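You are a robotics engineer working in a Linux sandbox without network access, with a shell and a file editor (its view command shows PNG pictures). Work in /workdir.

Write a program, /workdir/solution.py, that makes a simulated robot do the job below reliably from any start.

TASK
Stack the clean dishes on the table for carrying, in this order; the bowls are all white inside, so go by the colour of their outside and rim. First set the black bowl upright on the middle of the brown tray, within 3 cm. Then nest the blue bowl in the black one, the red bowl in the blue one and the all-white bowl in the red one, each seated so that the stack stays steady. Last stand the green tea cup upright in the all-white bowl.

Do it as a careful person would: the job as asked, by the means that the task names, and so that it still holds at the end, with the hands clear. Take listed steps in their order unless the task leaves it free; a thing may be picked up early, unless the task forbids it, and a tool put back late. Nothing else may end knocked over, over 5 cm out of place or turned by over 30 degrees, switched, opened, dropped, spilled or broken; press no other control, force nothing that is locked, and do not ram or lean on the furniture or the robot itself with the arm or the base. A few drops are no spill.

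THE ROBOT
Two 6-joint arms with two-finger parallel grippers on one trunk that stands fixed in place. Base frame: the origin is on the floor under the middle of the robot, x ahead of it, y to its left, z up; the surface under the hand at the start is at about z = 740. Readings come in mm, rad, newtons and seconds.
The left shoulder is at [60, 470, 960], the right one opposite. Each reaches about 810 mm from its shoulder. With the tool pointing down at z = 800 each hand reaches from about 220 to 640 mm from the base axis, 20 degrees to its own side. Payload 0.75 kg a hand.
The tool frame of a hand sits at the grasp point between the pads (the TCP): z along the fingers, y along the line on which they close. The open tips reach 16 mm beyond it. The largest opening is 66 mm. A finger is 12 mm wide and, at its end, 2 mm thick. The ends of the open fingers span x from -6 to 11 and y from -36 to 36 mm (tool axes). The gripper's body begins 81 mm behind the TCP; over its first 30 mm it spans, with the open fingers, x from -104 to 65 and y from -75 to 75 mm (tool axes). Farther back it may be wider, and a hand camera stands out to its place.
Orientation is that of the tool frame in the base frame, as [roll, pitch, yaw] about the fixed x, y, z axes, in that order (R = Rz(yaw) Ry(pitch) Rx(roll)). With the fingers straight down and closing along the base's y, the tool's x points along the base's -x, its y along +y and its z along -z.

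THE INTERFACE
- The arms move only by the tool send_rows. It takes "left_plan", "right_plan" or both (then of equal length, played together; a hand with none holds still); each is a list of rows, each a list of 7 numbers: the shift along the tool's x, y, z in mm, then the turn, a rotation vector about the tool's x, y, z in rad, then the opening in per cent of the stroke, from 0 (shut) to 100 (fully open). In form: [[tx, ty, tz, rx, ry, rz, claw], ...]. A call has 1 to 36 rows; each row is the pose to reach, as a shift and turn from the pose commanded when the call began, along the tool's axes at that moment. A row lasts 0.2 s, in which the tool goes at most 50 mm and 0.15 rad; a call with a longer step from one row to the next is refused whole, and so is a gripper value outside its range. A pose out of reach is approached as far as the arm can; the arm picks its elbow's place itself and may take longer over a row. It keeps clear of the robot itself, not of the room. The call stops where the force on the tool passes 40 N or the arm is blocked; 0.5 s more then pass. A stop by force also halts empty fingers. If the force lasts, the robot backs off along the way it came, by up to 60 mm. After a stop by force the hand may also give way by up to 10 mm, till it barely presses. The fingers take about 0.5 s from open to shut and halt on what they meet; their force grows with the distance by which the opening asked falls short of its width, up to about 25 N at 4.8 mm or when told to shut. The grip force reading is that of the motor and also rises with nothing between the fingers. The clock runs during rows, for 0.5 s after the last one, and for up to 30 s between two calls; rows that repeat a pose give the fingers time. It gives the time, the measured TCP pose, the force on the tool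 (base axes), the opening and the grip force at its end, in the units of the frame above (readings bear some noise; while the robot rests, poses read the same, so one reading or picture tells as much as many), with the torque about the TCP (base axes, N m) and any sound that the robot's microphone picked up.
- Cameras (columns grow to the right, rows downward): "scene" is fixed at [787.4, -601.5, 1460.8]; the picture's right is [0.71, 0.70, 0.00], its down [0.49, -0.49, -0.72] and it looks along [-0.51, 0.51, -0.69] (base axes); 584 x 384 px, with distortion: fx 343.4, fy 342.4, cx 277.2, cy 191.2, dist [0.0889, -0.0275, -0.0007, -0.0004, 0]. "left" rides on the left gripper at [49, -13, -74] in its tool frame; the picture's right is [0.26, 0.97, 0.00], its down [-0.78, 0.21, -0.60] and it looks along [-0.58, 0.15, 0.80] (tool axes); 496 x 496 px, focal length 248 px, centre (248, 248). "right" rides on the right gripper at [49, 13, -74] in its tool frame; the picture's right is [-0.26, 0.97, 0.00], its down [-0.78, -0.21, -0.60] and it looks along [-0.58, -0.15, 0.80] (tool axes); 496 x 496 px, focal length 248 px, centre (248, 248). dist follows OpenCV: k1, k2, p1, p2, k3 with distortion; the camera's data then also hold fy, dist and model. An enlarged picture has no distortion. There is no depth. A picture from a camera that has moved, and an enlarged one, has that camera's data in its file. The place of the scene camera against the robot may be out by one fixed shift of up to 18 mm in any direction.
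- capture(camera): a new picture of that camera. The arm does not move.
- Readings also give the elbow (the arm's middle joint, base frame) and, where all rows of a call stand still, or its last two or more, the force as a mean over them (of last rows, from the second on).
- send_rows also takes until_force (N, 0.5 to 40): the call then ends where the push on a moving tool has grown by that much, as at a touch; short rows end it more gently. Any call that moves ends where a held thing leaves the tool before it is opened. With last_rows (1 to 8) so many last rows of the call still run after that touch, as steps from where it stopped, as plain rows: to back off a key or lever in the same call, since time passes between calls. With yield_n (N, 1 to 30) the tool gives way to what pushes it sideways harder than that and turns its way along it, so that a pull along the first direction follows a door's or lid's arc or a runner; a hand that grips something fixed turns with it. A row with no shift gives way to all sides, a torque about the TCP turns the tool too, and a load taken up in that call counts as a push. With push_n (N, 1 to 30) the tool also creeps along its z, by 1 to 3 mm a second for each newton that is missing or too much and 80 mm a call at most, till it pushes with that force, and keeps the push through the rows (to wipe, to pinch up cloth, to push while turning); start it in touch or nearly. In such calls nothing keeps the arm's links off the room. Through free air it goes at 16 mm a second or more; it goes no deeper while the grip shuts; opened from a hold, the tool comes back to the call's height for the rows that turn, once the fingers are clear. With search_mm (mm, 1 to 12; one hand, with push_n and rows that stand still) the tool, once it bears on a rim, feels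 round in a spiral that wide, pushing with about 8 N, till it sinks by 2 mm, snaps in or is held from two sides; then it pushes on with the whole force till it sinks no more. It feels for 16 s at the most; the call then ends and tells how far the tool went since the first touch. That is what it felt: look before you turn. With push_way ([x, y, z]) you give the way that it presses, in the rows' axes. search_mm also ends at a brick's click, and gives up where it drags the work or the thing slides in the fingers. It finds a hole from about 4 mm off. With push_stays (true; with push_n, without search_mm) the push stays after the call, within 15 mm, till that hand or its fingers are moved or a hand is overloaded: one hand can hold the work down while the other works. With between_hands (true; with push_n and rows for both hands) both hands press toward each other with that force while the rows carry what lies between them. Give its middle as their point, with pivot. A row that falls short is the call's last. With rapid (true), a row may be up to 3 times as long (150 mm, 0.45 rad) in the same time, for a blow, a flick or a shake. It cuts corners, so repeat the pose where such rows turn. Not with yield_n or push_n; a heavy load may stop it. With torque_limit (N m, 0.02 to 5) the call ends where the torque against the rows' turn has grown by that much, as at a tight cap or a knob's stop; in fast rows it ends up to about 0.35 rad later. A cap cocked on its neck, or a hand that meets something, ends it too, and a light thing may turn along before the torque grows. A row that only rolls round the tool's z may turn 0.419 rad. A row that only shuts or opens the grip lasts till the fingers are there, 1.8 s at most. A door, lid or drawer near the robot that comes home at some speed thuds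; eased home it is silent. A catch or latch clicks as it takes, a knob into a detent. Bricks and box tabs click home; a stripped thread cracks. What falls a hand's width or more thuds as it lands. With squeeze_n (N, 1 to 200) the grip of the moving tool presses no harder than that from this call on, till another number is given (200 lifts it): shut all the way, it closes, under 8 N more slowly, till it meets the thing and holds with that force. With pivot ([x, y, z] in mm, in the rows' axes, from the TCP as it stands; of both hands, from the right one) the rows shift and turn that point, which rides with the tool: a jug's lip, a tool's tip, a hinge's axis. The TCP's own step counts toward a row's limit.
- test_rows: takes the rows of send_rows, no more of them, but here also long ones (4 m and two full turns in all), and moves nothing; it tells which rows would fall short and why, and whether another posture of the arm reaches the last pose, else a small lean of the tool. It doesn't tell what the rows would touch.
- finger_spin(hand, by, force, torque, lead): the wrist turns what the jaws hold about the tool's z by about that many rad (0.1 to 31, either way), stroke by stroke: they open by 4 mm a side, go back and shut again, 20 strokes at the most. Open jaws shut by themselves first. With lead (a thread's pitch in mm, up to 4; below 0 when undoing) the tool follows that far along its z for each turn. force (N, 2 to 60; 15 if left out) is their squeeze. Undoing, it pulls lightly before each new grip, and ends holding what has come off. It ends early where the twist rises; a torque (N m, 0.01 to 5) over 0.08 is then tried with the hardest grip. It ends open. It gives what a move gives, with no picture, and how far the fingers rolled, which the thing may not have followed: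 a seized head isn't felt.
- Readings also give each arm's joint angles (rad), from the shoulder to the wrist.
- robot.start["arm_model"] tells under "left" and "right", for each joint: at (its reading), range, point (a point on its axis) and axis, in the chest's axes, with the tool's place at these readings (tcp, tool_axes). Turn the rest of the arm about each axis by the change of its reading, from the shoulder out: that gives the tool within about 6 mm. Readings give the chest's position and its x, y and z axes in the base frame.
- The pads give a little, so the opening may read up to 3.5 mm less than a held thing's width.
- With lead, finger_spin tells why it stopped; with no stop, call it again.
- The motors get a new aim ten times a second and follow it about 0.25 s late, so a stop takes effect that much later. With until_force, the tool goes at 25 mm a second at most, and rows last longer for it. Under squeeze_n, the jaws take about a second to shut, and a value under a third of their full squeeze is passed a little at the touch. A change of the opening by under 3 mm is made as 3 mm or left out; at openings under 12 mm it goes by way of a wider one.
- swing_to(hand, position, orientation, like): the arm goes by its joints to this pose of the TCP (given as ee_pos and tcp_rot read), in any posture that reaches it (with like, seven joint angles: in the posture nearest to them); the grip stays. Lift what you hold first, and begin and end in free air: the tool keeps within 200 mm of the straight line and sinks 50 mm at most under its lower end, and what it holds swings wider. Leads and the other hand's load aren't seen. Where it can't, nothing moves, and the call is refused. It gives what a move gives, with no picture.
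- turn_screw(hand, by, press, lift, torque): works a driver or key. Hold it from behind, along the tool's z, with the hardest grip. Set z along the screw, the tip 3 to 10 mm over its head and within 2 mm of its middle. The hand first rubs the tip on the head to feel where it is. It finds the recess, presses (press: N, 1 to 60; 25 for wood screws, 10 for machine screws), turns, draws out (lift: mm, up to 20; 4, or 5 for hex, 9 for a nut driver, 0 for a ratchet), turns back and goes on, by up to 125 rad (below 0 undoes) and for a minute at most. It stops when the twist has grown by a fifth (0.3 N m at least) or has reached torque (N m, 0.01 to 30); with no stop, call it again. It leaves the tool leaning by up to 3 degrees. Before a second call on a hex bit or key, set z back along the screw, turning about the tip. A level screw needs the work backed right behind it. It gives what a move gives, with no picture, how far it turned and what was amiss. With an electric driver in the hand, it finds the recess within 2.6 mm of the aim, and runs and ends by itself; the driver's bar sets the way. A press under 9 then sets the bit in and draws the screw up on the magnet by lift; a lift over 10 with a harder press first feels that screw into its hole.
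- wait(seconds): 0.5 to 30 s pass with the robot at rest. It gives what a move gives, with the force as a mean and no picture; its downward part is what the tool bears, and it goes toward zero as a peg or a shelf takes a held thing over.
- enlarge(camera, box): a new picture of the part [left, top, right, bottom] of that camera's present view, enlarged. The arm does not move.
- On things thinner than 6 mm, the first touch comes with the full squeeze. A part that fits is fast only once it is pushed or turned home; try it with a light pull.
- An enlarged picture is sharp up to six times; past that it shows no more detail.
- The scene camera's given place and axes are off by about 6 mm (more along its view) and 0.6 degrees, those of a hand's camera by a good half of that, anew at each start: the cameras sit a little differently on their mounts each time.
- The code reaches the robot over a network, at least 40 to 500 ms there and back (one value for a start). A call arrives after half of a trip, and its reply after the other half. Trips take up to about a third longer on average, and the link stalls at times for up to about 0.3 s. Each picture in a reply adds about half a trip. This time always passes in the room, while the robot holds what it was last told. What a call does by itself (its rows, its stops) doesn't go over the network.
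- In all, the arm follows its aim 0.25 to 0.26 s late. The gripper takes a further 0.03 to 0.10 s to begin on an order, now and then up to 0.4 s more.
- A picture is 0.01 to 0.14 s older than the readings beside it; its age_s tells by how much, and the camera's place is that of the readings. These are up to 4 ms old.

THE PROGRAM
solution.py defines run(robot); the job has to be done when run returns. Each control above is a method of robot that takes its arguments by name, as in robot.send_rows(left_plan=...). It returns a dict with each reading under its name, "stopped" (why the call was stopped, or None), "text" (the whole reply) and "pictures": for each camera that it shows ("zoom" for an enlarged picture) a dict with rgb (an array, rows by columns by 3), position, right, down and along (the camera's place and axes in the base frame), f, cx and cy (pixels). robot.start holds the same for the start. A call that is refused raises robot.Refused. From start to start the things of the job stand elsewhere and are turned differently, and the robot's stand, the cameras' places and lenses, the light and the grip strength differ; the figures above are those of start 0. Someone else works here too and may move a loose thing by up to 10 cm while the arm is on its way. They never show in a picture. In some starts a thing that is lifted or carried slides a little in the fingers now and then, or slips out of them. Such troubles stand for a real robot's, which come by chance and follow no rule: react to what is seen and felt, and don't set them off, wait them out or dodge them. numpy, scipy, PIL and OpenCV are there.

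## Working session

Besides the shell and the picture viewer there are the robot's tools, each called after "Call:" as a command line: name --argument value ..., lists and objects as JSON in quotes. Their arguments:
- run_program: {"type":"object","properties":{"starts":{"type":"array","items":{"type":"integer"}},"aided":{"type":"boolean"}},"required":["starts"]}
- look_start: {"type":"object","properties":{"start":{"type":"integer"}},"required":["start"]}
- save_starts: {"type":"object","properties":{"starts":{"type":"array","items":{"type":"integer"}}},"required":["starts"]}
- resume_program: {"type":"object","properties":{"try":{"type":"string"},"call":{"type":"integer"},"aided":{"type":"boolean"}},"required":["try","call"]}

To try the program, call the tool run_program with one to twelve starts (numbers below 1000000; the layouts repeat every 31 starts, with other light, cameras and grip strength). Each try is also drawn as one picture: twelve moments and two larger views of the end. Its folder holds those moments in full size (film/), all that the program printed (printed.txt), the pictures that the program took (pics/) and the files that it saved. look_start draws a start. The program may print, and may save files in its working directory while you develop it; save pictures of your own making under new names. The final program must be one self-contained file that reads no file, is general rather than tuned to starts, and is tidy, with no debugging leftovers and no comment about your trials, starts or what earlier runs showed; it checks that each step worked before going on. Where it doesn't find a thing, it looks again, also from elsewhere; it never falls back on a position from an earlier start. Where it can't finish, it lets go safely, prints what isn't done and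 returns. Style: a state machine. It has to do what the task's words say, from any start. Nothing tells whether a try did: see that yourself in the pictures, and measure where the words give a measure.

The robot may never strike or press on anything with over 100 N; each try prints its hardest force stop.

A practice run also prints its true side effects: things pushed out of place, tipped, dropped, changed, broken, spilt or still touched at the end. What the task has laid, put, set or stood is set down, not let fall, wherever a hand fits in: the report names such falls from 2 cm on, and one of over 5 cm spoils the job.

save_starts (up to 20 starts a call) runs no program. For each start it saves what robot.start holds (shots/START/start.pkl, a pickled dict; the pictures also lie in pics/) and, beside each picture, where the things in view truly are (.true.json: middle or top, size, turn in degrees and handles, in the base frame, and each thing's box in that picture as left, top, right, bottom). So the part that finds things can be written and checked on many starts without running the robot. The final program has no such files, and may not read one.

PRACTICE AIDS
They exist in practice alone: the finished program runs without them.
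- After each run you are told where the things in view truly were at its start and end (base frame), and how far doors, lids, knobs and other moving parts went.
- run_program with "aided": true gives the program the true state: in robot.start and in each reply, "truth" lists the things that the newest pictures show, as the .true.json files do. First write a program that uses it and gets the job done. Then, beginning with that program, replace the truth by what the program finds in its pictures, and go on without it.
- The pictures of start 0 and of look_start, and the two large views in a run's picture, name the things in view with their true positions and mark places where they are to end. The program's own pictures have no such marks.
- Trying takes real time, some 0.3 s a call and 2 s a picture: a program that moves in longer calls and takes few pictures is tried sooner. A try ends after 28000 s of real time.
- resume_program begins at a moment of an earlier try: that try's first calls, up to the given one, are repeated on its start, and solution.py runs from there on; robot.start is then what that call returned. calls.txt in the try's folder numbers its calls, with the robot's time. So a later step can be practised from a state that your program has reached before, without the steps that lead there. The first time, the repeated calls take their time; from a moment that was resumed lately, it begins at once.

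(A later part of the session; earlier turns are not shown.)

```bash
cd /workdir; wc -l src/*; cat src/f_job.py
```

```text
  192 src/a_head.py
  325 src/b_vision.py
  223 src/c_look.py
  248 src/d_arm.py
  298 src/e_grip.py
  539 src/f_job.py
 1825 total
# ---------------------------------------------------------------- the job

MOST_SETBACKS = 26
OFF_MIDDLE = (18.0, 20.0, 21.0, 22.0, 23.0, 24.0)      # how far from the tray's middle so many dishes may stand
OFF_LEVEL = 0.09                                       # how much the top one may lean (rad)
SEARCH_SPOTS = [np.array([x, y, 800.0]) for x in (540, 330) for y in (110, -110, 330, -330)]


class Job:
    """The state machine.  Each state is a method that gives the next state, or None at the end."""

    def __init__(self, robot):
        self.robot = robot
        self.scene = SceneCamera(robot)
        self.arms = []
        self.arms += [Arm(robot, name, self.arms) for name in ("left", "right")]
        self.tray = None
        self.cans = []
        self.homes = {}          # where each dish was first seen on the table
        self.loose = {}          # rims of the dishes that aren't stacked, as last seen or lost
        self.stack = []          # rims of the stacked dishes, from the bottom up
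        self.fallen = set()      # dishes that left the fingers and haven't been set down since
        self.doubtful = []       # sightings of a fallen dish that wait to be borne out
        self.rebuilding = False  # whether the stack is being taken down, to be built anew
        self.dish = ORDER[0]     # the dish that is being dealt with
        self.tried = []          # grips that were chosen for the present dish
        self.doubts = 0          # setbacks over the target with the present grip
        self.setbacks = 0
        self.failure = None      # why the job was given up
        self.plan = None
        self.source = None       # the dish's rim as the working hand saw it before lifting it
        self.held = None         # that rim in the working hand's tool frame
        self.target = None       # where the working hand is to bring that rim
        self.watcher = None      # the camera that watches the setting down, if any
        self.goal = None         # the target as that camera sees it
        self.vantage = 0         # which of its postures a watching hand tries first

    def run(self):
        state = self.survey
        while state is not None:
            try:
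                state = state()
            except (Stopped, self.robot.Refused) as trouble:
                state = self.setback(f"a move was stopped ({trouble})", self.recover)

    # ------------------------------------------------------------ what the states share

    @property
    def due(self):
        """The dish whose turn it is."""
        return ORDER[len(self.stack)]

    @property
    def top(self):
        """The dish on top of the stack."""
        return ORDER[len(self.stack) - 1]

    @property
    def arm(self):
        return self.plan.arm

    @property
    def nesting(self):
        return self.watcher in self.arms

    def setback(self, reason, then, weight=1):
        """The state to go on with after something went wrong; too many setbacks lead step by step to the end."""
        self.setbacks += weight
        if self.setbacks <= MOST_SETBACKS:
            return then
        if self.failure is None:
            self.failure, self.setbacks = reason, MOST_SETBACKS + 1
        return (self.lay_aside, self.let_go, self.report)[min(self.setbacks - MOST_SETBACKS - 1, 2)]

    def doubt(self, reason):
        """A setback over the target: a watching hand finds the stack anew from elsewhere; then a new grip is tried."""
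        self.doubts += 1
        self.vantage += 1
        return self.setback(reason, self.recover if self.doubts < 2 else self.lay_aside, 2)

    def obstacles(self):
        """All that is known to stand on the table, but for the present dish."""
        others = {dish: rim for dish, rim in self.loose.items() if dish != self.dish} | dict(zip(ORDER, self.stack))
        return self.cans + [Obstacle(rim.centre + dish.outer * np.sin(rim.tilt) * UP, dish.outer)
                            for dish, rim in others.items()]

    def seat(self):
        """Where the present dish's rim belongs."""
        if self.stack:
            return self.stack[-1].shifted(self.dish.seat * UP)
        return Rim(at_height(self.tray.centre, TABLE_Z + TRAY_FLOOR + self.dish.height), UP)

    def spots_near(self, point):
        return free_spots(self.dish, point, self.tray, list(self.homes.values()), self.obstacles())

    def in_hand(self):
        """The held dish's rim, as the working hand has it."""
        return self.held.through(self.arm.pose)

    def push(self, rim):
        """Count the present dish as stacked."""
        self.loose.pop(self.dish, None)
        self.stack.append(rim)

    def pop(self):
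        """Count the stack's top dish as loose again."""
        top = self.top
        self.loose[top] = self.stack.pop()
        self.rebuilding &= bool(self.stack)

    def take_up_next(self):
        """Turn to the dish that is due, or first to one that has come to lie in its way."""
        later = [dish for dish in ORDER[len(self.stack) + 1:] if self.tray and dish in self.loose]
        in_way = [dish for dish in later if apart(self.loose[dish].centre, self.seat().centre) < 80 + dish.outer]
        dish = in_way[-1] if in_way else self.due
        if dish != self.dish:
            self.dish, self.tried, self.vantage = dish, [], 0

    def shift_stack(self, point):
        self.stack = [Rim(at_height(point, rim.centre[2]), UP) for rim in self.stack]

    def park(self, *arms):
        """Park these arms, first the one that has the most room for it."""
        for arm in sorted(arms, key=lambda arm: -arm.room(np.linspace(arm.joints, park_posture(arm), 8)[1:])):
            arm.swing(park_posture(arm), FULL_OPENING)

    def draw_back(self):
        """Take the empty hand back along its fingers, and up."""
        arm = self.arm
        arm.move(arm.drawn_in(arm.pose @ Pose(-30 * UP, np.eye(3))), step=6)
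        arm.move(arm.drawn_in(arm.pose.shifted(max(50, FREE_HEIGHT + 10 - arm.pose.pos[2]) * UP)), FULL_OPENING)

    def renew_tray(self):
        """Look for the tray in the scene camera's last picture; gives how far it has moved."""
        known, found = self.tray, self.scene.find_tray()
        if found is None or (known is not None and apart(found.centre, known.centre) < 6):
            return np.zeros(3)
        self.tray = found
        return found.centre - (known or found).centre

    def stack_fault(self):
        """What the scene camera's last picture shows to be wrong with the stack, if anything."""
        known = self.stack[-1]
        rim = find_rim(self.scene.zoom(known.centre, 160), self.top, known, 110, 40)
        if rim is None:
            return None
        if rim.tilt > OFF_LEVEL or abs(rim.centre[2] - known.centre[2]) > 20:
            return f"the {self.top.name} isn't seated"
        self.shift_stack(rim.centre)
        self.rebuilding |= apart(rim.centre, self.tray.centre) > OFF_MIDDLE[len(self.stack)]
        return "the stack is off the tray's middle" if self.rebuilding else None

    def viewpoints(self):
        """Bring the cameras to one view after another; gives each camera and the point at which it looks.

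        Once there is a doubtful sighting, the hands look at that.
        """
        likely = [at_height(self.loose[self.dish].centre, 800)] if self.dish in self.loose else []
        if likely and self.stack and apart(likely[0], self.stack[-1].centre) < 200:
            likely.insert(0, self.seat().centre)
        for spot in likely + SEARCH_SPOTS:
            if not self.doubtful:
                yield self.scene, spot
        likely = [rim.centre for rim in self.doubtful[:1]] or likely
        for spot, sides in [(spot, 7) for spot in likely] + [(spot, 3) for spot in SEARCH_SPOTS]:
            for arm in sorted(self.arms, key=lambda arm: apart(arm.shoulder, spot))[:1 + (sides > 3)]:
                for joints in circling_postures(arm, spot, sides):
                    if arm.room(np.linspace(arm.joints, joints, 7)) > ARM_ROOM:
                        arm.swing(joints, FULL_OPENING)
                        yield arm, spot
                self.park(arm)

    def adopt(self, plan, target, watcher):
        self.plan, self.target, self.watcher, self.doubts = plan, target, watcher, 0
        self.tried.append(plan.take)
        self.goal = None if self.nesting else target
        if watcher is None:
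            return self.setback(f"the {self.dish.name} can't go straight to its place", self.reach)
        return self.watch if self.nesting else self.reach

    def find_stack(self, postures):
        """The stack's top rim, as the watching hand sees it from one of these postures; else None."""
        known = self.stack[-1]
        for _ in postures:
            self.watcher.swing(postures[self.vantage % len(postures)], FULL_OPENING)
            for rough in chain(rims_near(self.watcher.look(), self.top, known, 140, 0.1, 0.5, 45), [known]):
                rim = find_rim(self.watcher.zoom(rough.centre, 100), self.top, rough, 40, 40, 0.1, 0.6)
                if rim is not None:
                    return rim
            self.vantage += 1
        return None

    def approach(self, pose):
        """Move the hand to a pose by the dish.  How tilted a standing dish seems shows how the hand truly leans."""
        way, known = pose.pos - self.arm.pose.pos, self.loose[self.dish]
        correction = (turn_onto(self.source.normal, known.normal) @ way - way) * (known.tilt < LEVEL)
        self.source = self.source.shifted(correction)
        self.arm.move(pose.shifted(correction), self.dish.opening)

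    def feel_dish(self, then):
        """Renew the dish's place in the hand from the hand's own camera; gives the state to go on with."""
        if not self.arm.holds:
            raise Stopped("the dish has left the fingers")
        self.held = held_rim(self.arm.look(), self.dish, self.held, self.arm.pose) or self.held
        pitch = np.arctan2(self.held.normal[0], -self.held.normal[2])
        if self.plan.clasps or abs(pitch - self.plan.leave.pitch) < 0.35:
            return then
        self.plan = replace(self.plan, leave=replace(self.plan.leave, pitch=pitch))
        return self.setback(f"the {self.dish.name} has swung in the fingers", self.lay_aside)

    def sight(self, reach):
        """Renew the target from how the watching camera sees the held dish; tells whether it does."""
        if self.watcher is None:
            return False
        expected = self.in_hand().through(self.target.onto(self.goal))
        view = self.watcher.zoom(expected.centre, self.dish.outer + reach + 10)
        rim = carried_rim(view, self.dish, expected, reach)
        if rim is None:
            return False
        if self.watcher is self.scene:
            # From so far off, the size of a half-hidden rim tells its height less well than the arm does.
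            rim = Rim(view.onto(rim.centre, expected.centre[2]), rim.normal)
        self.target = self.goal.through(rim.onto(self.in_hand()))
        return True

    # ------------------------------------------------------------ finding and choosing

    def survey(self):
        """Find the tray and the loose dishes with the scene camera, and see that the stack is in order."""
        self.park(*self.arms)
        self.scene.look()
        found = self.scene.level(self.scene.find_dishes(ORDER[len(self.stack):]))
        self.loose.update(found)
        self.homes = {dish: rim.centre for dish, rim in found.items()} | self.homes
        self.renew_tray()
        fault = self.stack and self.stack_fault()
        if fault:
            self.pop()
            return self.setback(fault, self.survey)
        if len(self.stack) == len(ORDER):
            return self.report
        self.take_up_next()
        if CUP in found or CUP not in self.loose:
            self.cans = green_cans(self.scene.whole, found.get(CUP))
        return self.choose if self.tray and self.dish in found else self.search

    def search(self):
        """Look closely for a dish that may have fallen: round where it last was, then all over the table."""
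        found = None
        for eye, spot in self.viewpoints():
            eye.look()
            self.tray = self.tray or eye.find_tray()
            if found is None:
                rims = lying_rims(eye.zoom(spot, 175), self.dish, spot, 140)
                borne_out = (a for a, b in product(rims, self.doubtful) if angle_between(a.normal, b.normal) < 0.2)
                found = rims[0] if len(rims) == 1 else next(borne_out, None)
                self.doubtful += rims
            if found is not None and self.tray is not None:
                self.loose[self.dish] = found
                self.park(*self.arms)
                return self.choose
        self.doubtful = []
        return self.setback(f"the {self.dish.name if self.tray else 'tray'} isn't to be seen", self.survey, 14)

    def choose(self):
        """Choose the hand and its grips.

        A dish goes to a free place first if it can't go straight to its seat, or if it hides the bowl below it.
        """
        dish, source, seat, obstacles = self.dish, self.loose[self.dish], self.seat(), self.obstacles()
        self.doubtful = []
        straight = dish == self.due and not self.rebuilding
        above, aside, tilt = source.offset_from(seat)
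        near_enough = 8 if self.stack else min(12 + 3 * len(self.tried), OFF_MIDDLE[0])
        if straight and dish not in self.fallen and abs(above) < 12 and tilt < 0.07 and length(aside) < near_enough:
            self.push(Rim(source.centre, UP))
            return self.survey
        on_stack = self.stack and length(aside) < 60
        plan = best_plan(self.arms, dish, source, seat, obstacles, self.tried) if straight and not on_stack else None
        if dish.is_cup and source.tilt > 0.9 and not on_stack and (plan is None or plan.cost > AWKWARD):
            turning = turning_plan(self.arms, source, self.spots_near(source.centre), seat, obstacles)
            if turning is not None:
                return self.adopt(*turning, None)
        if plan is not None:
            return self.adopt(plan, seat, plan.arm.other if self.stack else self.scene)
        for spot in self.spots_near(source.centre):
            if best_plan(self.arms, dish, spot, seat, obstacles) is not None:
                plan = best_plan(self.arms, dish, source, spot, obstacles, self.tried)
                if plan is not None:
                    return self.adopt(plan, spot, None)
        return self.setback(f"no hand can carry the {dish.name}", self.survey, 9)

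    def watch(self):
        """Let the other hand find the stack's top rim: before the dish is taken, unless something is in the way."""
        source, known = self.loose[self.dish], self.stack[-1]
        way = self.plan.way(self.dish, source, self.target)
        postures = [joints for joints in watch_postures(self.watcher, known.centre + 15 * UP)
                    if self.arm.room(way, joints, loaded=True) > WATCH_ROOM]
        if not self.arm.holds and (not postures or apart(source.centre, known.centre) < 135):
            return self.reach
        rim = self.find_stack(postures)
        if rim is None:
            self.pop()
            return self.setback("the stack isn't to be seen", self.lay_aside, 3)
        if apart(rim.centre, known.centre) > 45:
            self.shift_stack(rim.centre)
        self.goal = rim.shifted(self.dish.seat * rim.normal)
        self.target = Rim(at_height(rim.centre, self.seat().centre[2]), UP)
        return self.carry if self.arm.holds else self.reach

    # ------------------------------------------------------------ taking

    def reach(self):
        """Bring the hand before the dish and find the dish with the hand's camera."""
        expected = self.loose[self.dish]
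        standoff = self.plan.take.pose(self.dish, expected, STANDOFF)
        short = max(FREE_HEIGHT - standoff.pos[2], 0)
        self.arm.swing(self.arm.posture_near(standoff.shifted(short * UP)), FULL_OPENING)
        if short > 30:
            self.arm.move(standoff)
        self.source = follow_rim(self.arm.look(), self.dish, expected, 45, 0.45)
        if self.source is None:
            if expected.tilt > LEVEL:
                self.doubtful = lying_rims(self.arm.whole, self.dish, expected.centre, 100) or [expected]
            return self.setback(f"the {self.dish.name} isn't where it was seen", self.recover)
        if angle_between(self.source.normal, expected.normal) > 0.25:
            self.loose[self.dish] = self.source
            self.draw_back()
            self.park(*self.arms)
            return self.setback(f"the {self.dish.name} doesn't lie as it seemed to", self.choose)
        return self.clasp if self.plan.clasps else self.reconsider

    def reconsider(self):
        """Choose another grip if the planned one strains the arm, where its own camera has found the dish."""
        def strain_of(plan):
            return strain(self.arm, [plan.take.pose(self.dish, self.source)]) if plan else np.inf

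        if strain_of(self.plan) > 4:
            by = (self.source.centre - self.loose[self.dish].centre) * [1, 1, 0]
            obstacles = [Obstacle(o.top + by, o.radius) for o in self.obstacles()]
            plan = best_plan([self.arm], self.dish, self.source, self.target, obstacles, self.tried[:-1])
            if strain_of(plan) < strain_of(self.plan) - 0.5:
                self.plan = plan
                self.draw_back()
                return self.setback(f"the {self.dish.name} is farther off than it seemed", self.reach)
        return self.straddle

    def clasp(self):
        """Lower the wide open fingers round the lying cup, which rolls into the middle between them."""
        arm, grip = self.arm, self.plan.take
        for back in (50, 50, 24, 0, 0):
            arm.move(grip.pose(CUP, self.source, back), step=6, free=back > 30)
            self.source = follow_rim(arm.look(), CUP, self.source, 15, 0.3) or self.source
        return self.pinch

    def straddle(self):
        """Bring the fingers to both sides of the rim, looking again after each move; back out if they tip the dish."""
        arm, dish, grip = self.arm, self.dish, self.plan.take
        back = clear = 30 / np.cos(grip.pitch)
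        for attempt in range(8):
            self.approach(grip.pose(dish, self.source, back))
            rim = follow_rim(arm.look(), dish, self.source, 15, 0.33 if back else 0.25)
            if rim is None:
                break
            if not back and angle_between(rim.normal, self.source.normal) > 0.07:
                back = clear
                continue
            self.source = rim if back else Rim(rim.centre, self.source.normal)
            along, across, deeper = (arm.pose.inverse() @ grip.pose(dish, rim)).pos
            miss = max(abs(along) / 4, abs(across) / 3, abs(deeper + 0.3) / dish.leeway)
            if not back and miss < 1 + attempt / 4:
                return self.pinch
            if np.hypot(along, across) < 10:
                back = 0
        return self.setback(f"the fingers don't get round the {dish.name}'s rim", self.recover)

    def pinch(self):
        self.held = self.source.through(self.arm.pose.inverse())
        self.arm.set_fingers(0)
        if self.arm.gap > 56 if self.plan.clasps else 2.5 < self.arm.gap < (12 if self.dish.is_cup else 8):
            return self.lift
        self.arm.set_fingers(FULL_OPENING if self.plan.clasps else self.dish.opening)
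        return self.setback(f"the fingers missed the {self.dish.name}", self.recover)

    def lift(self):
        """Lift the dish a little and see that it comes along."""
        height = 30 if self.plan.clasps else lift_height(self.loose[self.dish])
        self.arm.move(self.arm.drawn_in(self.arm.pose.shifted(height * UP)), step=8)
        if self.watcher is self.scene:
            self.target = self.goal.shifted((self.source.centre - self.loose[self.dish].centre) * [1, 1, 0])
        return self.feel_dish(self.carry)

    # ------------------------------------------------------------ bringing

    def carry(self):
        """Carry the dish to above its target."""
        arm, dish, obstacles = self.arm, self.dish, self.obstacles()
        over = at_height(self.target.centre, carry_height(dish, self.target.centre, obstacles))
        joints = arm.posture_near(self.plan.leave.pose(dish, Rim(over, self.target.normal if self.plan.clasps else UP)))
        if not self.plan.clasps:
            swing = azimuth_of(over - arm.shoulder) - azimuth_of(self.source.centre - arm.shoulder)
            upright = self.source.normal if self.loose[dish].tilt < LEVEL else UP
            self.target = Rim(self.target.centre, turn(swing * UP) @ upright)
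        arm.glide(carry_path(arm, dish, self.held, self.target, joints, obstacles))
        return self.feel_dish(self.lay_down if self.plan.clasps else self.aim)

    def lay_down(self):
        """Bring the clasped cup to just above the table."""
        self.arm.move(self.in_hand().onto(self.target.shifted(22 * UP)) @ self.arm.pose, step=8)
        return self.let_go

    def aim(self):
        """See that the tray or the stack still is where it was, and how the dish stands to it."""
        if self.watcher is self.scene:
            self.scene.look()
            moved = self.renew_tray()
            self.goal, self.target = self.goal.shifted(moved), self.target.shifted(moved)
            self.sight(70)
        elif self.nesting:
            if self.goal is None:
                return self.step_aside
            rim = self.goal.shifted(-self.dish.seat * self.goal.normal)
            if not still_there(self.watcher.zoom(rim.centre, 100), self.top, rim):
                return self.setback("the stack isn't where it was seen", self.step_aside)
            if not self.sight(60):
                return self.doubt(f"the {self.dish.name} isn't to be seen over the stack")
        return self.lower

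    def step_aside(self):
        """Take the dish out of the way, so that the other hand can see the stack."""
        self.arm.move(self.arm.pose.shifted([30, 125 * self.arm.mirror, 10]))
        return self.watch

    def lower(self):
        """Lower the dish to just above its target, in line with it."""
        for attempt in range(7):
            above, aside, tilt = self.in_hand().offset_from(self.target)
            leeway = 1 + max(attempt - 2, 0) / 3
            if above < 17 and length(aside) < 3.5 * leeway and tilt < 0.05 * leeway:
                return self.set_down
            height = above if length(aside) > 35 else 28 if length(aside) > 8 or above > 45 else 12
            self.arm.move(self.in_hand().onto(self.target.shifted(height * self.target.normal)) @ self.arm.pose, step=8)
            if not self.arm.holds:
                raise Stopped("the dish has left the fingers")
            self.sight(25)
        return self.doubt(f"the {self.dish.name} doesn't come in line")

    def set_down(self):
        """Let the dish sink till it rests, and see where it stands."""
        above = self.in_hand().offset_from(self.target)[0]
        beyond = 30 if not self.nesting else 6 if self.dish.is_cup else 0
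        self.arm.sink(max(above + beyond, 1))
        if self.nesting:
            self.sight(20)
            if self.in_hand().offset_from(self.target)[0] > 10:
                return self.doubt(f"the {self.dish.name} doesn't sink into the bowl")
        else:
            self.target = Rim(at_height(self.target.centre, self.in_hand().centre[2]), self.target.normal)
            if self.sight(25) and apart(self.in_hand().centre, self.target.centre) > 10:
                return self.setback(f"the {self.dish.name} is off the tray's middle", self.lower)
        return self.release

    def release(self):
        self.loose[self.dish] = self.in_hand()
        self.fallen.discard(self.dish)
        self.arm.set_fingers(min(self.arm.gap + 17, FULL_OPENING))
        self.draw_back()
        self.park(self.arm)
        if self.failure:
            return self.finish
        return self.check if self.nesting else self.survey

    def check(self):
        """See that the dish sits level and deep in the bowl below it; else it is to be taken again."""
        dish = self.dish
        rim = find_rim(self.watcher.zoom(self.goal.centre, 115), dish, self.goal, 50, 50)
        if rim is not None:
            above, aside, tilt = rim.offset_from(self.goal)
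            if -11 < above < (5 if dish.is_cup else 10) and length(aside) < 14 and tilt < 0.11:
                self.push(self.seat().shifted(above * UP))
                return self.survey
        return self.setback(f"the {dish.name} isn't seated", self.survey)

    # ------------------------------------------------------------ going wrong, and ending

    def recover(self):
        """Rise clear; then go on with the dish if it is still held, or else look for it anew."""
        if self.plan is None:
            return self.survey
        if self.arm.holds:
            self.arm.move(self.arm.drawn_in(self.arm.pose.shifted(30 * UP)), step=8)
            if self.nesting:
                self.goal = None
                self.park(self.watcher)
            return self.feel_dish(self.carry)
        if self.arm.opening == 0:
            self.fallen.add(self.dish)
            self.loose[self.dish] = Rim(at_height(self.in_hand().centre, TABLE_Z + self.dish.height), UP)
        if self.arm.pose.pos[2] < FREE_HEIGHT + 25:
            self.draw_back()
        return self.survey

    def lay_aside(self):
        """Carry a held dish that can't be stacked now to a free place on the table."""
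        if self.plan is None or not self.arm.holds:
            return self.finish if self.failure else self.survey
        if self.plan.clasps:
            return self.carry
        self.park(self.arm.other)
        for spot in self.spots_near(self.in_hand().centre):
            leave, cost = easiest_leave(self.arm, self.plan.leave, self.dish, spot, self.obstacles())
            if cost < np.inf:
                self.plan, self.target, self.watcher = replace(self.plan, leave=leave), spot, None
                return self.carry
        return self.let_go

    def let_go(self):
        """Set down on the spot what is still held."""
        if self.plan is None or not self.arm.holds:
            return self.finish if self.failure else self.survey
        self.watcher = None
        self.arm.sink(150)
        return self.release

    def finish(self):
        self.park(*self.arms)
        return self.report

    def report(self):
        missing = ORDER[len(self.stack):]
        if missing:
            print(f"Not done, as {self.failure}: " + ", ".join(dish.name for dish in missing) + " not stacked.")
        else:
            print("Done: the four bowls are nested on the tray and the cup stands in the top one.")
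        return None


def run(robot):
    Job(robot).run()
```

```bash
cd /workdir; cat src/a_head.py src/d_arm.py
```

```text
"""Stack four bowls on the middle of a tray and stand a tea cup in the top one.

Each dish is pinched by its rim.  The hand's own camera guides the grip, and the other
hand's camera watches the dish and the stack while it is lowered.  Lengths are in mm.
"""
from dataclasses import dataclass, replace
from itertools import chain, combinations, product

import cv2
import numpy as np
from scipy.ndimage import gaussian_filter, map_coordinates, maximum_filter
from scipy.optimize import least_squares
from scipy.spatial import ConvexHull
from scipy.spatial.transform import Rotation

UP = np.array([0.0, 0.0, 1.0])
TABLE_Z = 740.0
TABLE_MIDDLE = np.array([480.0, 0.0, TABLE_Z])
TABLE_REACH = 560.0
TRAY_HALF = np.array([148.0, 98.0])
TRAY_HEIGHT = 20.0
TRAY_FLOOR = 4.5
LEVEL = 0.14                   # the most tilt that a camera may show of an upright dish (rad)
CAN_HEIGHT, CAN_RADIUS = 122.0, 33.0


@dataclass(frozen=True)
class Dish:
    """A round dish: its measures and how it is held."""
    name: str
    colour: str
    height: float = 60.5
    outer: float = 57.9        # radii of the rim
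    inner: float = 54.1
    foot: float = 25.0         # radius on which it stands
    steepest: float = 1.15     # tilt at which it can still come to rest (rad)
    lean: float = 0.28         # of the wall below the rim, from upright (rad)
    bite: float = 12.0         # how far the fingertips go below the rim
    leeway: float = 1.2        # by how much they may miss that
    opening: float = 32.0      # of the fingers on their way there
    seat: float = 17.0         # how far the rim stands above that of the bowl which it is set in

    @property
    def is_cup(self):
        return self.colour == "green"

    @property
    def edge(self):
        """Radius of the rim's edge that shows best."""
        return self.outer if self.colour == "white" else self.inner


BLACK = Dish("black bowl", "black")
BLUE = Dish("blue bowl", "blue")
RED = Dish("red bowl", "red")
WHITE = Dish("all-white bowl", "white")
CUP = Dish("green tea cup", "green", height=74.5, outer=34.8, inner=31.0, foot=28.0, steepest=1.8,
           lean=0.05, bite=17.0, leeway=2.5, opening=42.0, seat=24.5)
CUP_PROFILE = ((0.0, 34.7), (56.5, 31.7), (74.5, 22.0))      # depths below its rim, and its radius there
ORDER = (BLACK, BLUE, RED, WHITE, CUP)


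# ---------------------------------------------------------------- geometry

def unit(v):
    return v / np.maximum(np.linalg.norm(v, axis=-1, keepdims=True), 1e-9)


def length(v):
    return float(np.linalg.norm(v))


def apart(a, b):
    """The distance between two points, seen from above."""
    return length((a - b)[:2])


def at_height(point, z):
    return np.r_[point[:2], z]


def turn(vector):
    return cv2.Rodrigues(np.array(vector, float))[0]


def turn_vector(matrix):
    return Rotation.from_matrix(matrix).as_rotvec()


def angle_between(a, b):
    return float(np.arctan2(length(np.cross(a, b)), np.dot(a, b)))


def rotation_between(a, b):
    """The angle by which two poses differ."""
    return length(turn_vector(b.rot @ a.rot.T))


def turn_onto(a, b):
    """The shortest rotation that takes direction a to direction b."""
    return turn(unit(np.cross(a, b)) * angle_between(a, b))


def heading(azimuth):
    return np.array([np.cos(azimuth), np.sin(azimuth), 0.0])


def azimuth_of(v):
    return float(np.arctan2(v[1], v[0]))


def wrapped(angle):
    return (angle + np.pi) % (2 * np.pi) - np.pi


def spokes(normal, count):
    """Unit vectors evenly round the normal."""
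    a = np.linspace(0, 2 * np.pi, count, endpoint=False)
    return np.c_[np.cos(a), np.sin(a), 0 * a] @ turn_onto(UP, normal).T


@dataclass
class Pose:
    pos: np.ndarray
    rot: np.ndarray

    def __matmul__(self, other):
        return Pose(self.pos + self.rot @ other.pos, self.rot @ other.rot)

    def inverse(self):
        return Pose(-self.rot.T @ self.pos, self.rot.T)

    def shifted(self, by):
        return Pose(self.pos + by, self.rot)


@dataclass
class Rim:
    """A dish's rim: its middle, its axis and the share of it that was seen."""
    centre: np.ndarray
    normal: np.ndarray
    seen: float = 0.0

    @property
    def tilt(self):
        return angle_between(self.normal, UP)

    @property
    def on_edge(self):
        """Whether it stands on edge, as that of a cup on its side does."""
        return abs(self.tilt - np.pi / 2) < 0.3

    def through(self, pose):
        return Rim(pose.pos + pose.rot @ self.centre, pose.rot @ self.normal, self.seen)

    def shifted(self, by):
        return Rim(self.centre + by, self.normal, self.seen)

    def onto(self, other):
        """The motion that lays this rim on the other."""
        rot = turn_onto(self.normal, other.normal)
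        return Pose(other.centre - rot @ self.centre, rot)

    def offset_from(self, other):
        """How far this rim is above the other, its shift aside, and its tilt against it."""
        above = (self.centre - other.centre) @ other.normal
        return above, self.centre - other.centre - above * other.normal, angle_between(self.normal, other.normal)


def cup_on_side(middle, azimuth):
    """The rim of the cup when it lies there with its mouth to that side."""
    return Rim(middle + CUP.height / 2 * heading(azimuth), unit(heading(azimuth) + CUP.lean * UP))


@dataclass
class Tray:
    """The middle of the tray's rim and the heading of its long side."""
    centre: np.ndarray
    yaw: float


@dataclass
class Obstacle:
    """An upright cylinder: the middle of its top and its radius."""
    top: np.ndarray
    radius: float

    def bears(self, rim):
        """Whether the dish with that rim lies in it or on it."""
        return apart(self.top, rim.centre) < (self.radius if rim.centre[2] > self.top[2] - 15 else 40)


# ---------------------------------------------------------------- moving

JOINTS = [0, 1, 3, 4, 5, 6]
FULL_OPENING = 66.0
WRIST_REACH = 600.0
LEAST_BEND = 0.45                                    # of the elbow (rad); a straighter arm no longer obeys
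MOST_LAG = 0.09                                      # of a joint behind its command (rad)
SHOULDER_GIVE = np.array([0, 7e-5, 0, 0, 0, 0])      # rad for each mm of lever

# Balls (x, y, z, radius in the tool frame) that amply cover a hand with its camera, and a dish in it.
HAND_HULL = np.array([[0, 0, -5, 42], [0, 0, -55, 56], [49, 0, -74, 35], [-62, 0, -115, 52], [30, 0, -115, 52],
                      [0, 45, -110, 45], [0, -45, -110, 45], [0, 0, -165, 58]], float)
DISH_HULL = np.array([[0, 50, 35, 65], [0, -50, 35, 65]], float)
LINK_RADIUS = 52.0


class Stopped(Exception):
    """A move ended early."""


class Arm(Eye):
    """One arm with its camera: its kinematics, and moves that make up for the lag of its soft joints."""

    def __init__(self, robot, name, both):
        super().__init__(robot, name)
        self.both = both
        self.mirror = 1 if name == "left" else -1
        model = robot.start["arm_model"][name]
        chest = Pose(np.array(robot.start["chest position"]), np.array(robot.start["chest axes"]).T)
        self.zero = np.array(model["at"])[JOINTS]
        self.limits = np.array(model["range"])[JOINTS]
        self.points = np.array(model["point"])[JOINTS] @ chest.rot.T + chest.pos
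        self.axes = unit(np.array(model["axis"])[JOINTS] @ chest.rot.T)
        tool_axes = Rotation.from_matrix(np.array(model["tool_axes"]).T).as_matrix()
        self.tool = chest @ Pose(np.array(model["tcp"]), tool_axes)
        self.shoulder = self.points[1]
        self.hand_length = length(self.points[4] - self.tool.pos)
        # How far a joint's command is ahead of its reading while it rises, and while it falls.
        self.lag_rising = np.array([5, 11, 12, 4, -8, 9]) * 1e-3
        self.lag_falling = np.array([-3, -22, -5, -6, -20, -2]) * 1e-3
        self.opening = FULL_OPENING
        self.camera_offset = None
        self.read(robot.start)
        self.command = self.slack_command()
        picture = robot.start["pictures"][name]
        self.camera_axes = self.pose.rot.T @ camera_pose(picture).rot
        self.camera_offset = camera_offset(self.view(picture), self.pose, self.mirror)

    def read(self, reply):
        self.joints = np.array(reply[self.name + "_joint angles"])[JOINTS]
        self.pose = Pose(np.array(reply[self.name + "_ee_pos"]),
                         Rotation.from_euler("xyz", reply[self.name + "_tcp_rot"]).as_matrix())
        self.gap = reply[self.name + "_finger_gap"]

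    @property
    def holds(self):
        return self.opening == 0 and self.gap > 2.0

    @property
    def other(self):
        return self.both[1 - self.both.index(self)]

    def slack_command(self):
        """The command under which the arm stays where it is and presses on nothing."""
        return self.joints + self.sag(self.joints) + (self.lag_rising + self.lag_falling) / 2

    def sag(self, joints):
        """What the commands need beside the lags: the shoulder gives more, the farther the hand is out."""
        pose = self.forward(joints)[0]
        return SHOULDER_GIVE * (410 - apart(pose.pos - 90 * pose.rot[:, 2], self.shoulder))

    def forward(self, joints):
        """The tool's pose, and each joint's place and axis."""
        link, places, axes = Pose(np.zeros(3), np.eye(3)), [], []
        for point, axis, angle in zip(self.points, self.axes, joints - self.zero):
            places.append(link.pos + link.rot @ point)
            axes.append(link.rot @ axis)
            rot = turn(axis * angle)
            link = link @ Pose(point - rot @ point, rot)
        return link @ self.tool, np.array(places), np.array(axes)

    def solve(self, pose, seed):
        """The joint angles nearest to seed for a pose, and how far they miss it."""
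        joints = np.array(seed, float)
        for _ in range(30):
            now, places, axes = self.forward(joints)
            error = np.r_[pose.pos - now.pos, 200 * turn_vector(pose.rot @ now.rot.T)]
            if length(error) < 0.03:
                break
            jacobian = np.vstack([np.cross(axes, now.pos - places).T, 200 * axes.T])
            step = np.linalg.solve(jacobian.T @ jacobian + 30 * np.eye(6), jacobian.T @ error)
            joints += step * min(1.0, 0.5 / np.abs(step).max())
            joints[2] = max(joints[2], LEAST_BEND)
        return joints, length(error)

    def wrist(self, pose):
        """The way from the shoulder to the wrist when the tool has this pose."""
        return pose.pos - self.hand_length * pose.rot[:, 2] - self.shoulder

    def drawn_in(self, pose):
        """The pose, brought so far toward the shoulder that an arm at full stretch is stretched no more."""
        wrist, longest = self.wrist(pose), np.clip(length(self.wrist(self.pose)), WRIST_REACH - 35, WRIST_REACH - 5)
        excess = length(wrist[:2]) - np.sqrt(max(longest ** 2 - wrist[2] ** 2, 0))
        return pose.shifted(-max(excess, 0) * heading(azimuth_of(wrist)))

    def posture_near(self, pose):
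        """Joint angles, with the elbow up, that come as near to a pose as can be."""
        swing = wrapped(azimuth_of(self.wrist(pose)) - azimuth_of(self.points[4] - self.shoulder))
        seed = np.array([self.zero[0] + swing * np.sign(self.axes[0, 2]), 0.4, 1.2, 0.0, 1.4, 0.0])
        now, _, axes = self.forward(seed)
        seed[5] = np.arctan2(np.cross(now.rot[:, 0], pose.rot[:, 0]) @ axes[5], now.rot[:, 0] @ pose.rot[:, 0])
        joints = self.solve(pose, seed)[0]
        joints[5] = wrapped(joints[5])
        return joints

    def posture(self, pose):
        """Joint angles for a pose, with room to spare in every joint; else None."""
        if length(self.wrist(pose)) > WRIST_REACH:
            return None
        joints = self.posture_near(pose)
        reached = length(self.forward(joints)[0].pos - pose.pos) < 0.5
        roomy = np.all((joints > self.limits[:, 0] + 0.08) & (joints < self.limits[:, 1] - 0.08))
        return joints if reached and roomy and joints[4] > 0.3 and abs(joints[3]) < 1.5 else None

    def hull(self, joints, loaded):
        """Balls that cover the forearm and the hand in that posture."""
        pose, places, _ = self.forward(joints)
        hand = np.vstack([HAND_HULL, DISH_HULL]) if loaded else HAND_HULL
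        forearm = np.linspace(places[2], places[4], 7)
        return np.r_[np.c_[hand[:, :3] @ pose.rot.T + pose.pos, hand[:, 3]], np.c_[forearm, np.full(7, LINK_RADIUS)]]

    def room(self, way, others_joints=None, loaded=False):
        """The least room between this arm, in these postures, and the other arm."""
        other = self.other.hull(self.other.joints if others_joints is None else others_joints, self.other.holds)
        own = np.vstack([self.hull(joints, loaded or self.holds) for joints in way])
        return float(np.min(np.linalg.norm(own[:, None, :3] - other[:, :3], axis=-1) - own[:, 3:] - other[:, 3]))

    def send(self, commands, opening):
        """Send joint commands as rows."""
        poses = [self.forward(self.command)[0]]
        for joints in commands:
            poses += path_between(poses[-1], self.forward(joints)[0], 47.0, 0.14)
        self.opening = opening
        for first in range(0, len(poses) - 1, 36):
            start = poses[first].inverse()
            rows = [[*(start @ pose).pos, *turn_vector((start @ pose).rot), 100 * opening / FULL_OPENING]
                    for pose in poses[first + 1:first + 37]]
            reply = self.robot.send_rows(**{self.name + "_plan": np.round(rows, 5).tolist()})
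            for arm in self.both:
                arm.read(reply)
            if reply["stopped"]:
                self.command = self.slack_command()
                raise Stopped(reply["stopped"])
        self.command = np.array(commands[-1])

    def follow(self, way, opening=None, free=True):
        """Go through these joint angles, one a row, and come to rest; a move in free air shows the lags anew."""
        if self.room(way) < min(10.0, self.room([self.joints]) - 3):
            raise Stopped("the other arm is in the way")
        before, reached, command = self.joints, self.joints, self.command - self.sag(self.joints)
        commands, last_way = [], np.zeros(6)
        for joints in way:
            moving = np.abs(joints - reached) > 0.0015
            moving |= (joints - reached) * last_way > 0
            last_way = np.where(moving, np.sign(joints - reached), last_way)
            command = np.where(moving, joints + np.where(last_way > 0, self.lag_rising, self.lag_falling), command)
            reached = np.where(moving, joints, reached)
            commands.append(command + self.sag(joints))
        self.send(commands + commands[-1:] * 2, self.opening if opening is None else opening)
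        if not free:
            return
        lag = np.clip(self.command - self.sag(self.joints) - self.joints, -MOST_LAG, MOST_LAG)
        driven = (self.joints - before) * last_way > 0.0025
        rose = (driven & (last_way > 0)) | (lag > self.lag_rising)
        fell = (driven & (last_way < 0)) | (lag < self.lag_falling)
        self.lag_rising = np.where(rose, lag, np.maximum(self.lag_rising, lag + 0.006 * fell))
        self.lag_falling = np.where(fell, lag, np.minimum(self.lag_falling, lag - 0.006 * rose))

    def glide(self, poses, opening=None, free=True):
        """Go through these poses, one a row."""
        here = self.forward(self.joints)[0]
        correction = self.pose.inverse() @ here
        way = [self.joints]
        for pose in poses:
            joints, miss = self.solve(pose @ correction, way[-1])
            if miss > 8:
                raise Stopped("out of reach")
            way.append(np.clip(joints, self.limits[:, 0] + 0.02, self.limits[:, 1] - 0.02))
        self.follow(way[1:], opening, free)

    def move(self, pose, opening=None, step=12.0, free=True):
        """Go straight to a pose."""
        self.glide(path_between(self.pose, pose, step, 0.05), opening, free)

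    def swing(self, joints, opening):
        """Go by the joints to a posture, through free air, unless the arm is there."""
        if np.abs(joints - self.joints).max() < 0.06 and opening == self.opening:
            return
        poses = [self.forward(between)[0] for between in np.linspace(self.joints, joints, 13)]
        rows = sum(max(length(b.pos - a.pos) / 32, rotation_between(a, b) / 0.1) for a, b in zip(poses, poses[1:]))
        self.follow([self.joints + s * (joints - self.joints) for s in eased(rows)], opening)

    def set_fingers(self, opening):
        self.send([self.command] * 5, opening)

    def sink(self, most):
        """Go down in short steps till something stops the hand, by most at the farthest; then take the pressure off."""
        start, sunk = self.pose, []
        for depth in np.linspace(0, most, int(np.ceil(most / 4)) + 1)[1:]:
            self.move(start.shifted(-depth * UP), free=False)
            sunk.append(start.pos[2] - self.pose.pos[2])
            if len(sunk) > 2 and (sunk[-1] - sunk[-3] < 3.2 or sunk[-1] < depth - 5.5):
                break
        self.send([self.slack_command()] * 2, self.opening)

    def view(self, picture):
        """A picture of this hand's camera, from where the camera truly sits on the hand."""
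        place = HAND_CAMERA * [1, self.mirror, 1] + (0 if self.camera_offset is None else self.camera_offset)
        camera = self.pose @ Pose(place, self.camera_axes)
        right, down, along = camera.rot.T
        return View(dict(picture, position=camera.pos, right=right, down=down, along=along))

    def look(self):
        """A new picture; open fingers in it show where the camera sits, if that isn't known yet."""
        view = super().look()
        if self.camera_offset is None and self.gap > FULL_OPENING - 1:
            self.camera_offset = camera_offset(view, self.pose, self.mirror)
            if self.camera_offset is not None:
                view.pos = view.pos + self.pose.rot @ self.camera_offset
        return view


def eased(rows):
    """Shares of a way of so many rows at full speed, with a soft start and end."""
    count = int(np.ceil(rows)) + 3
    speed = np.minimum(np.minimum(np.arange(1, count + 1), np.arange(count, 0, -1)), 4)
    return np.cumsum(speed) / speed.sum()


def blend(a, b, share):
    return Pose(a.pos + share * (b.pos - a.pos), turn(share * turn_vector(b.rot @ a.rot.T)) @ a.rot)


def path_between(a, b, step, angle):
    count = max(1, int(np.ceil(max(length(b.pos - a.pos) / step, rotation_between(a, b) / angle))))
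    return [blend(a, b, k / count) for k in range(1, count + 1)]
```

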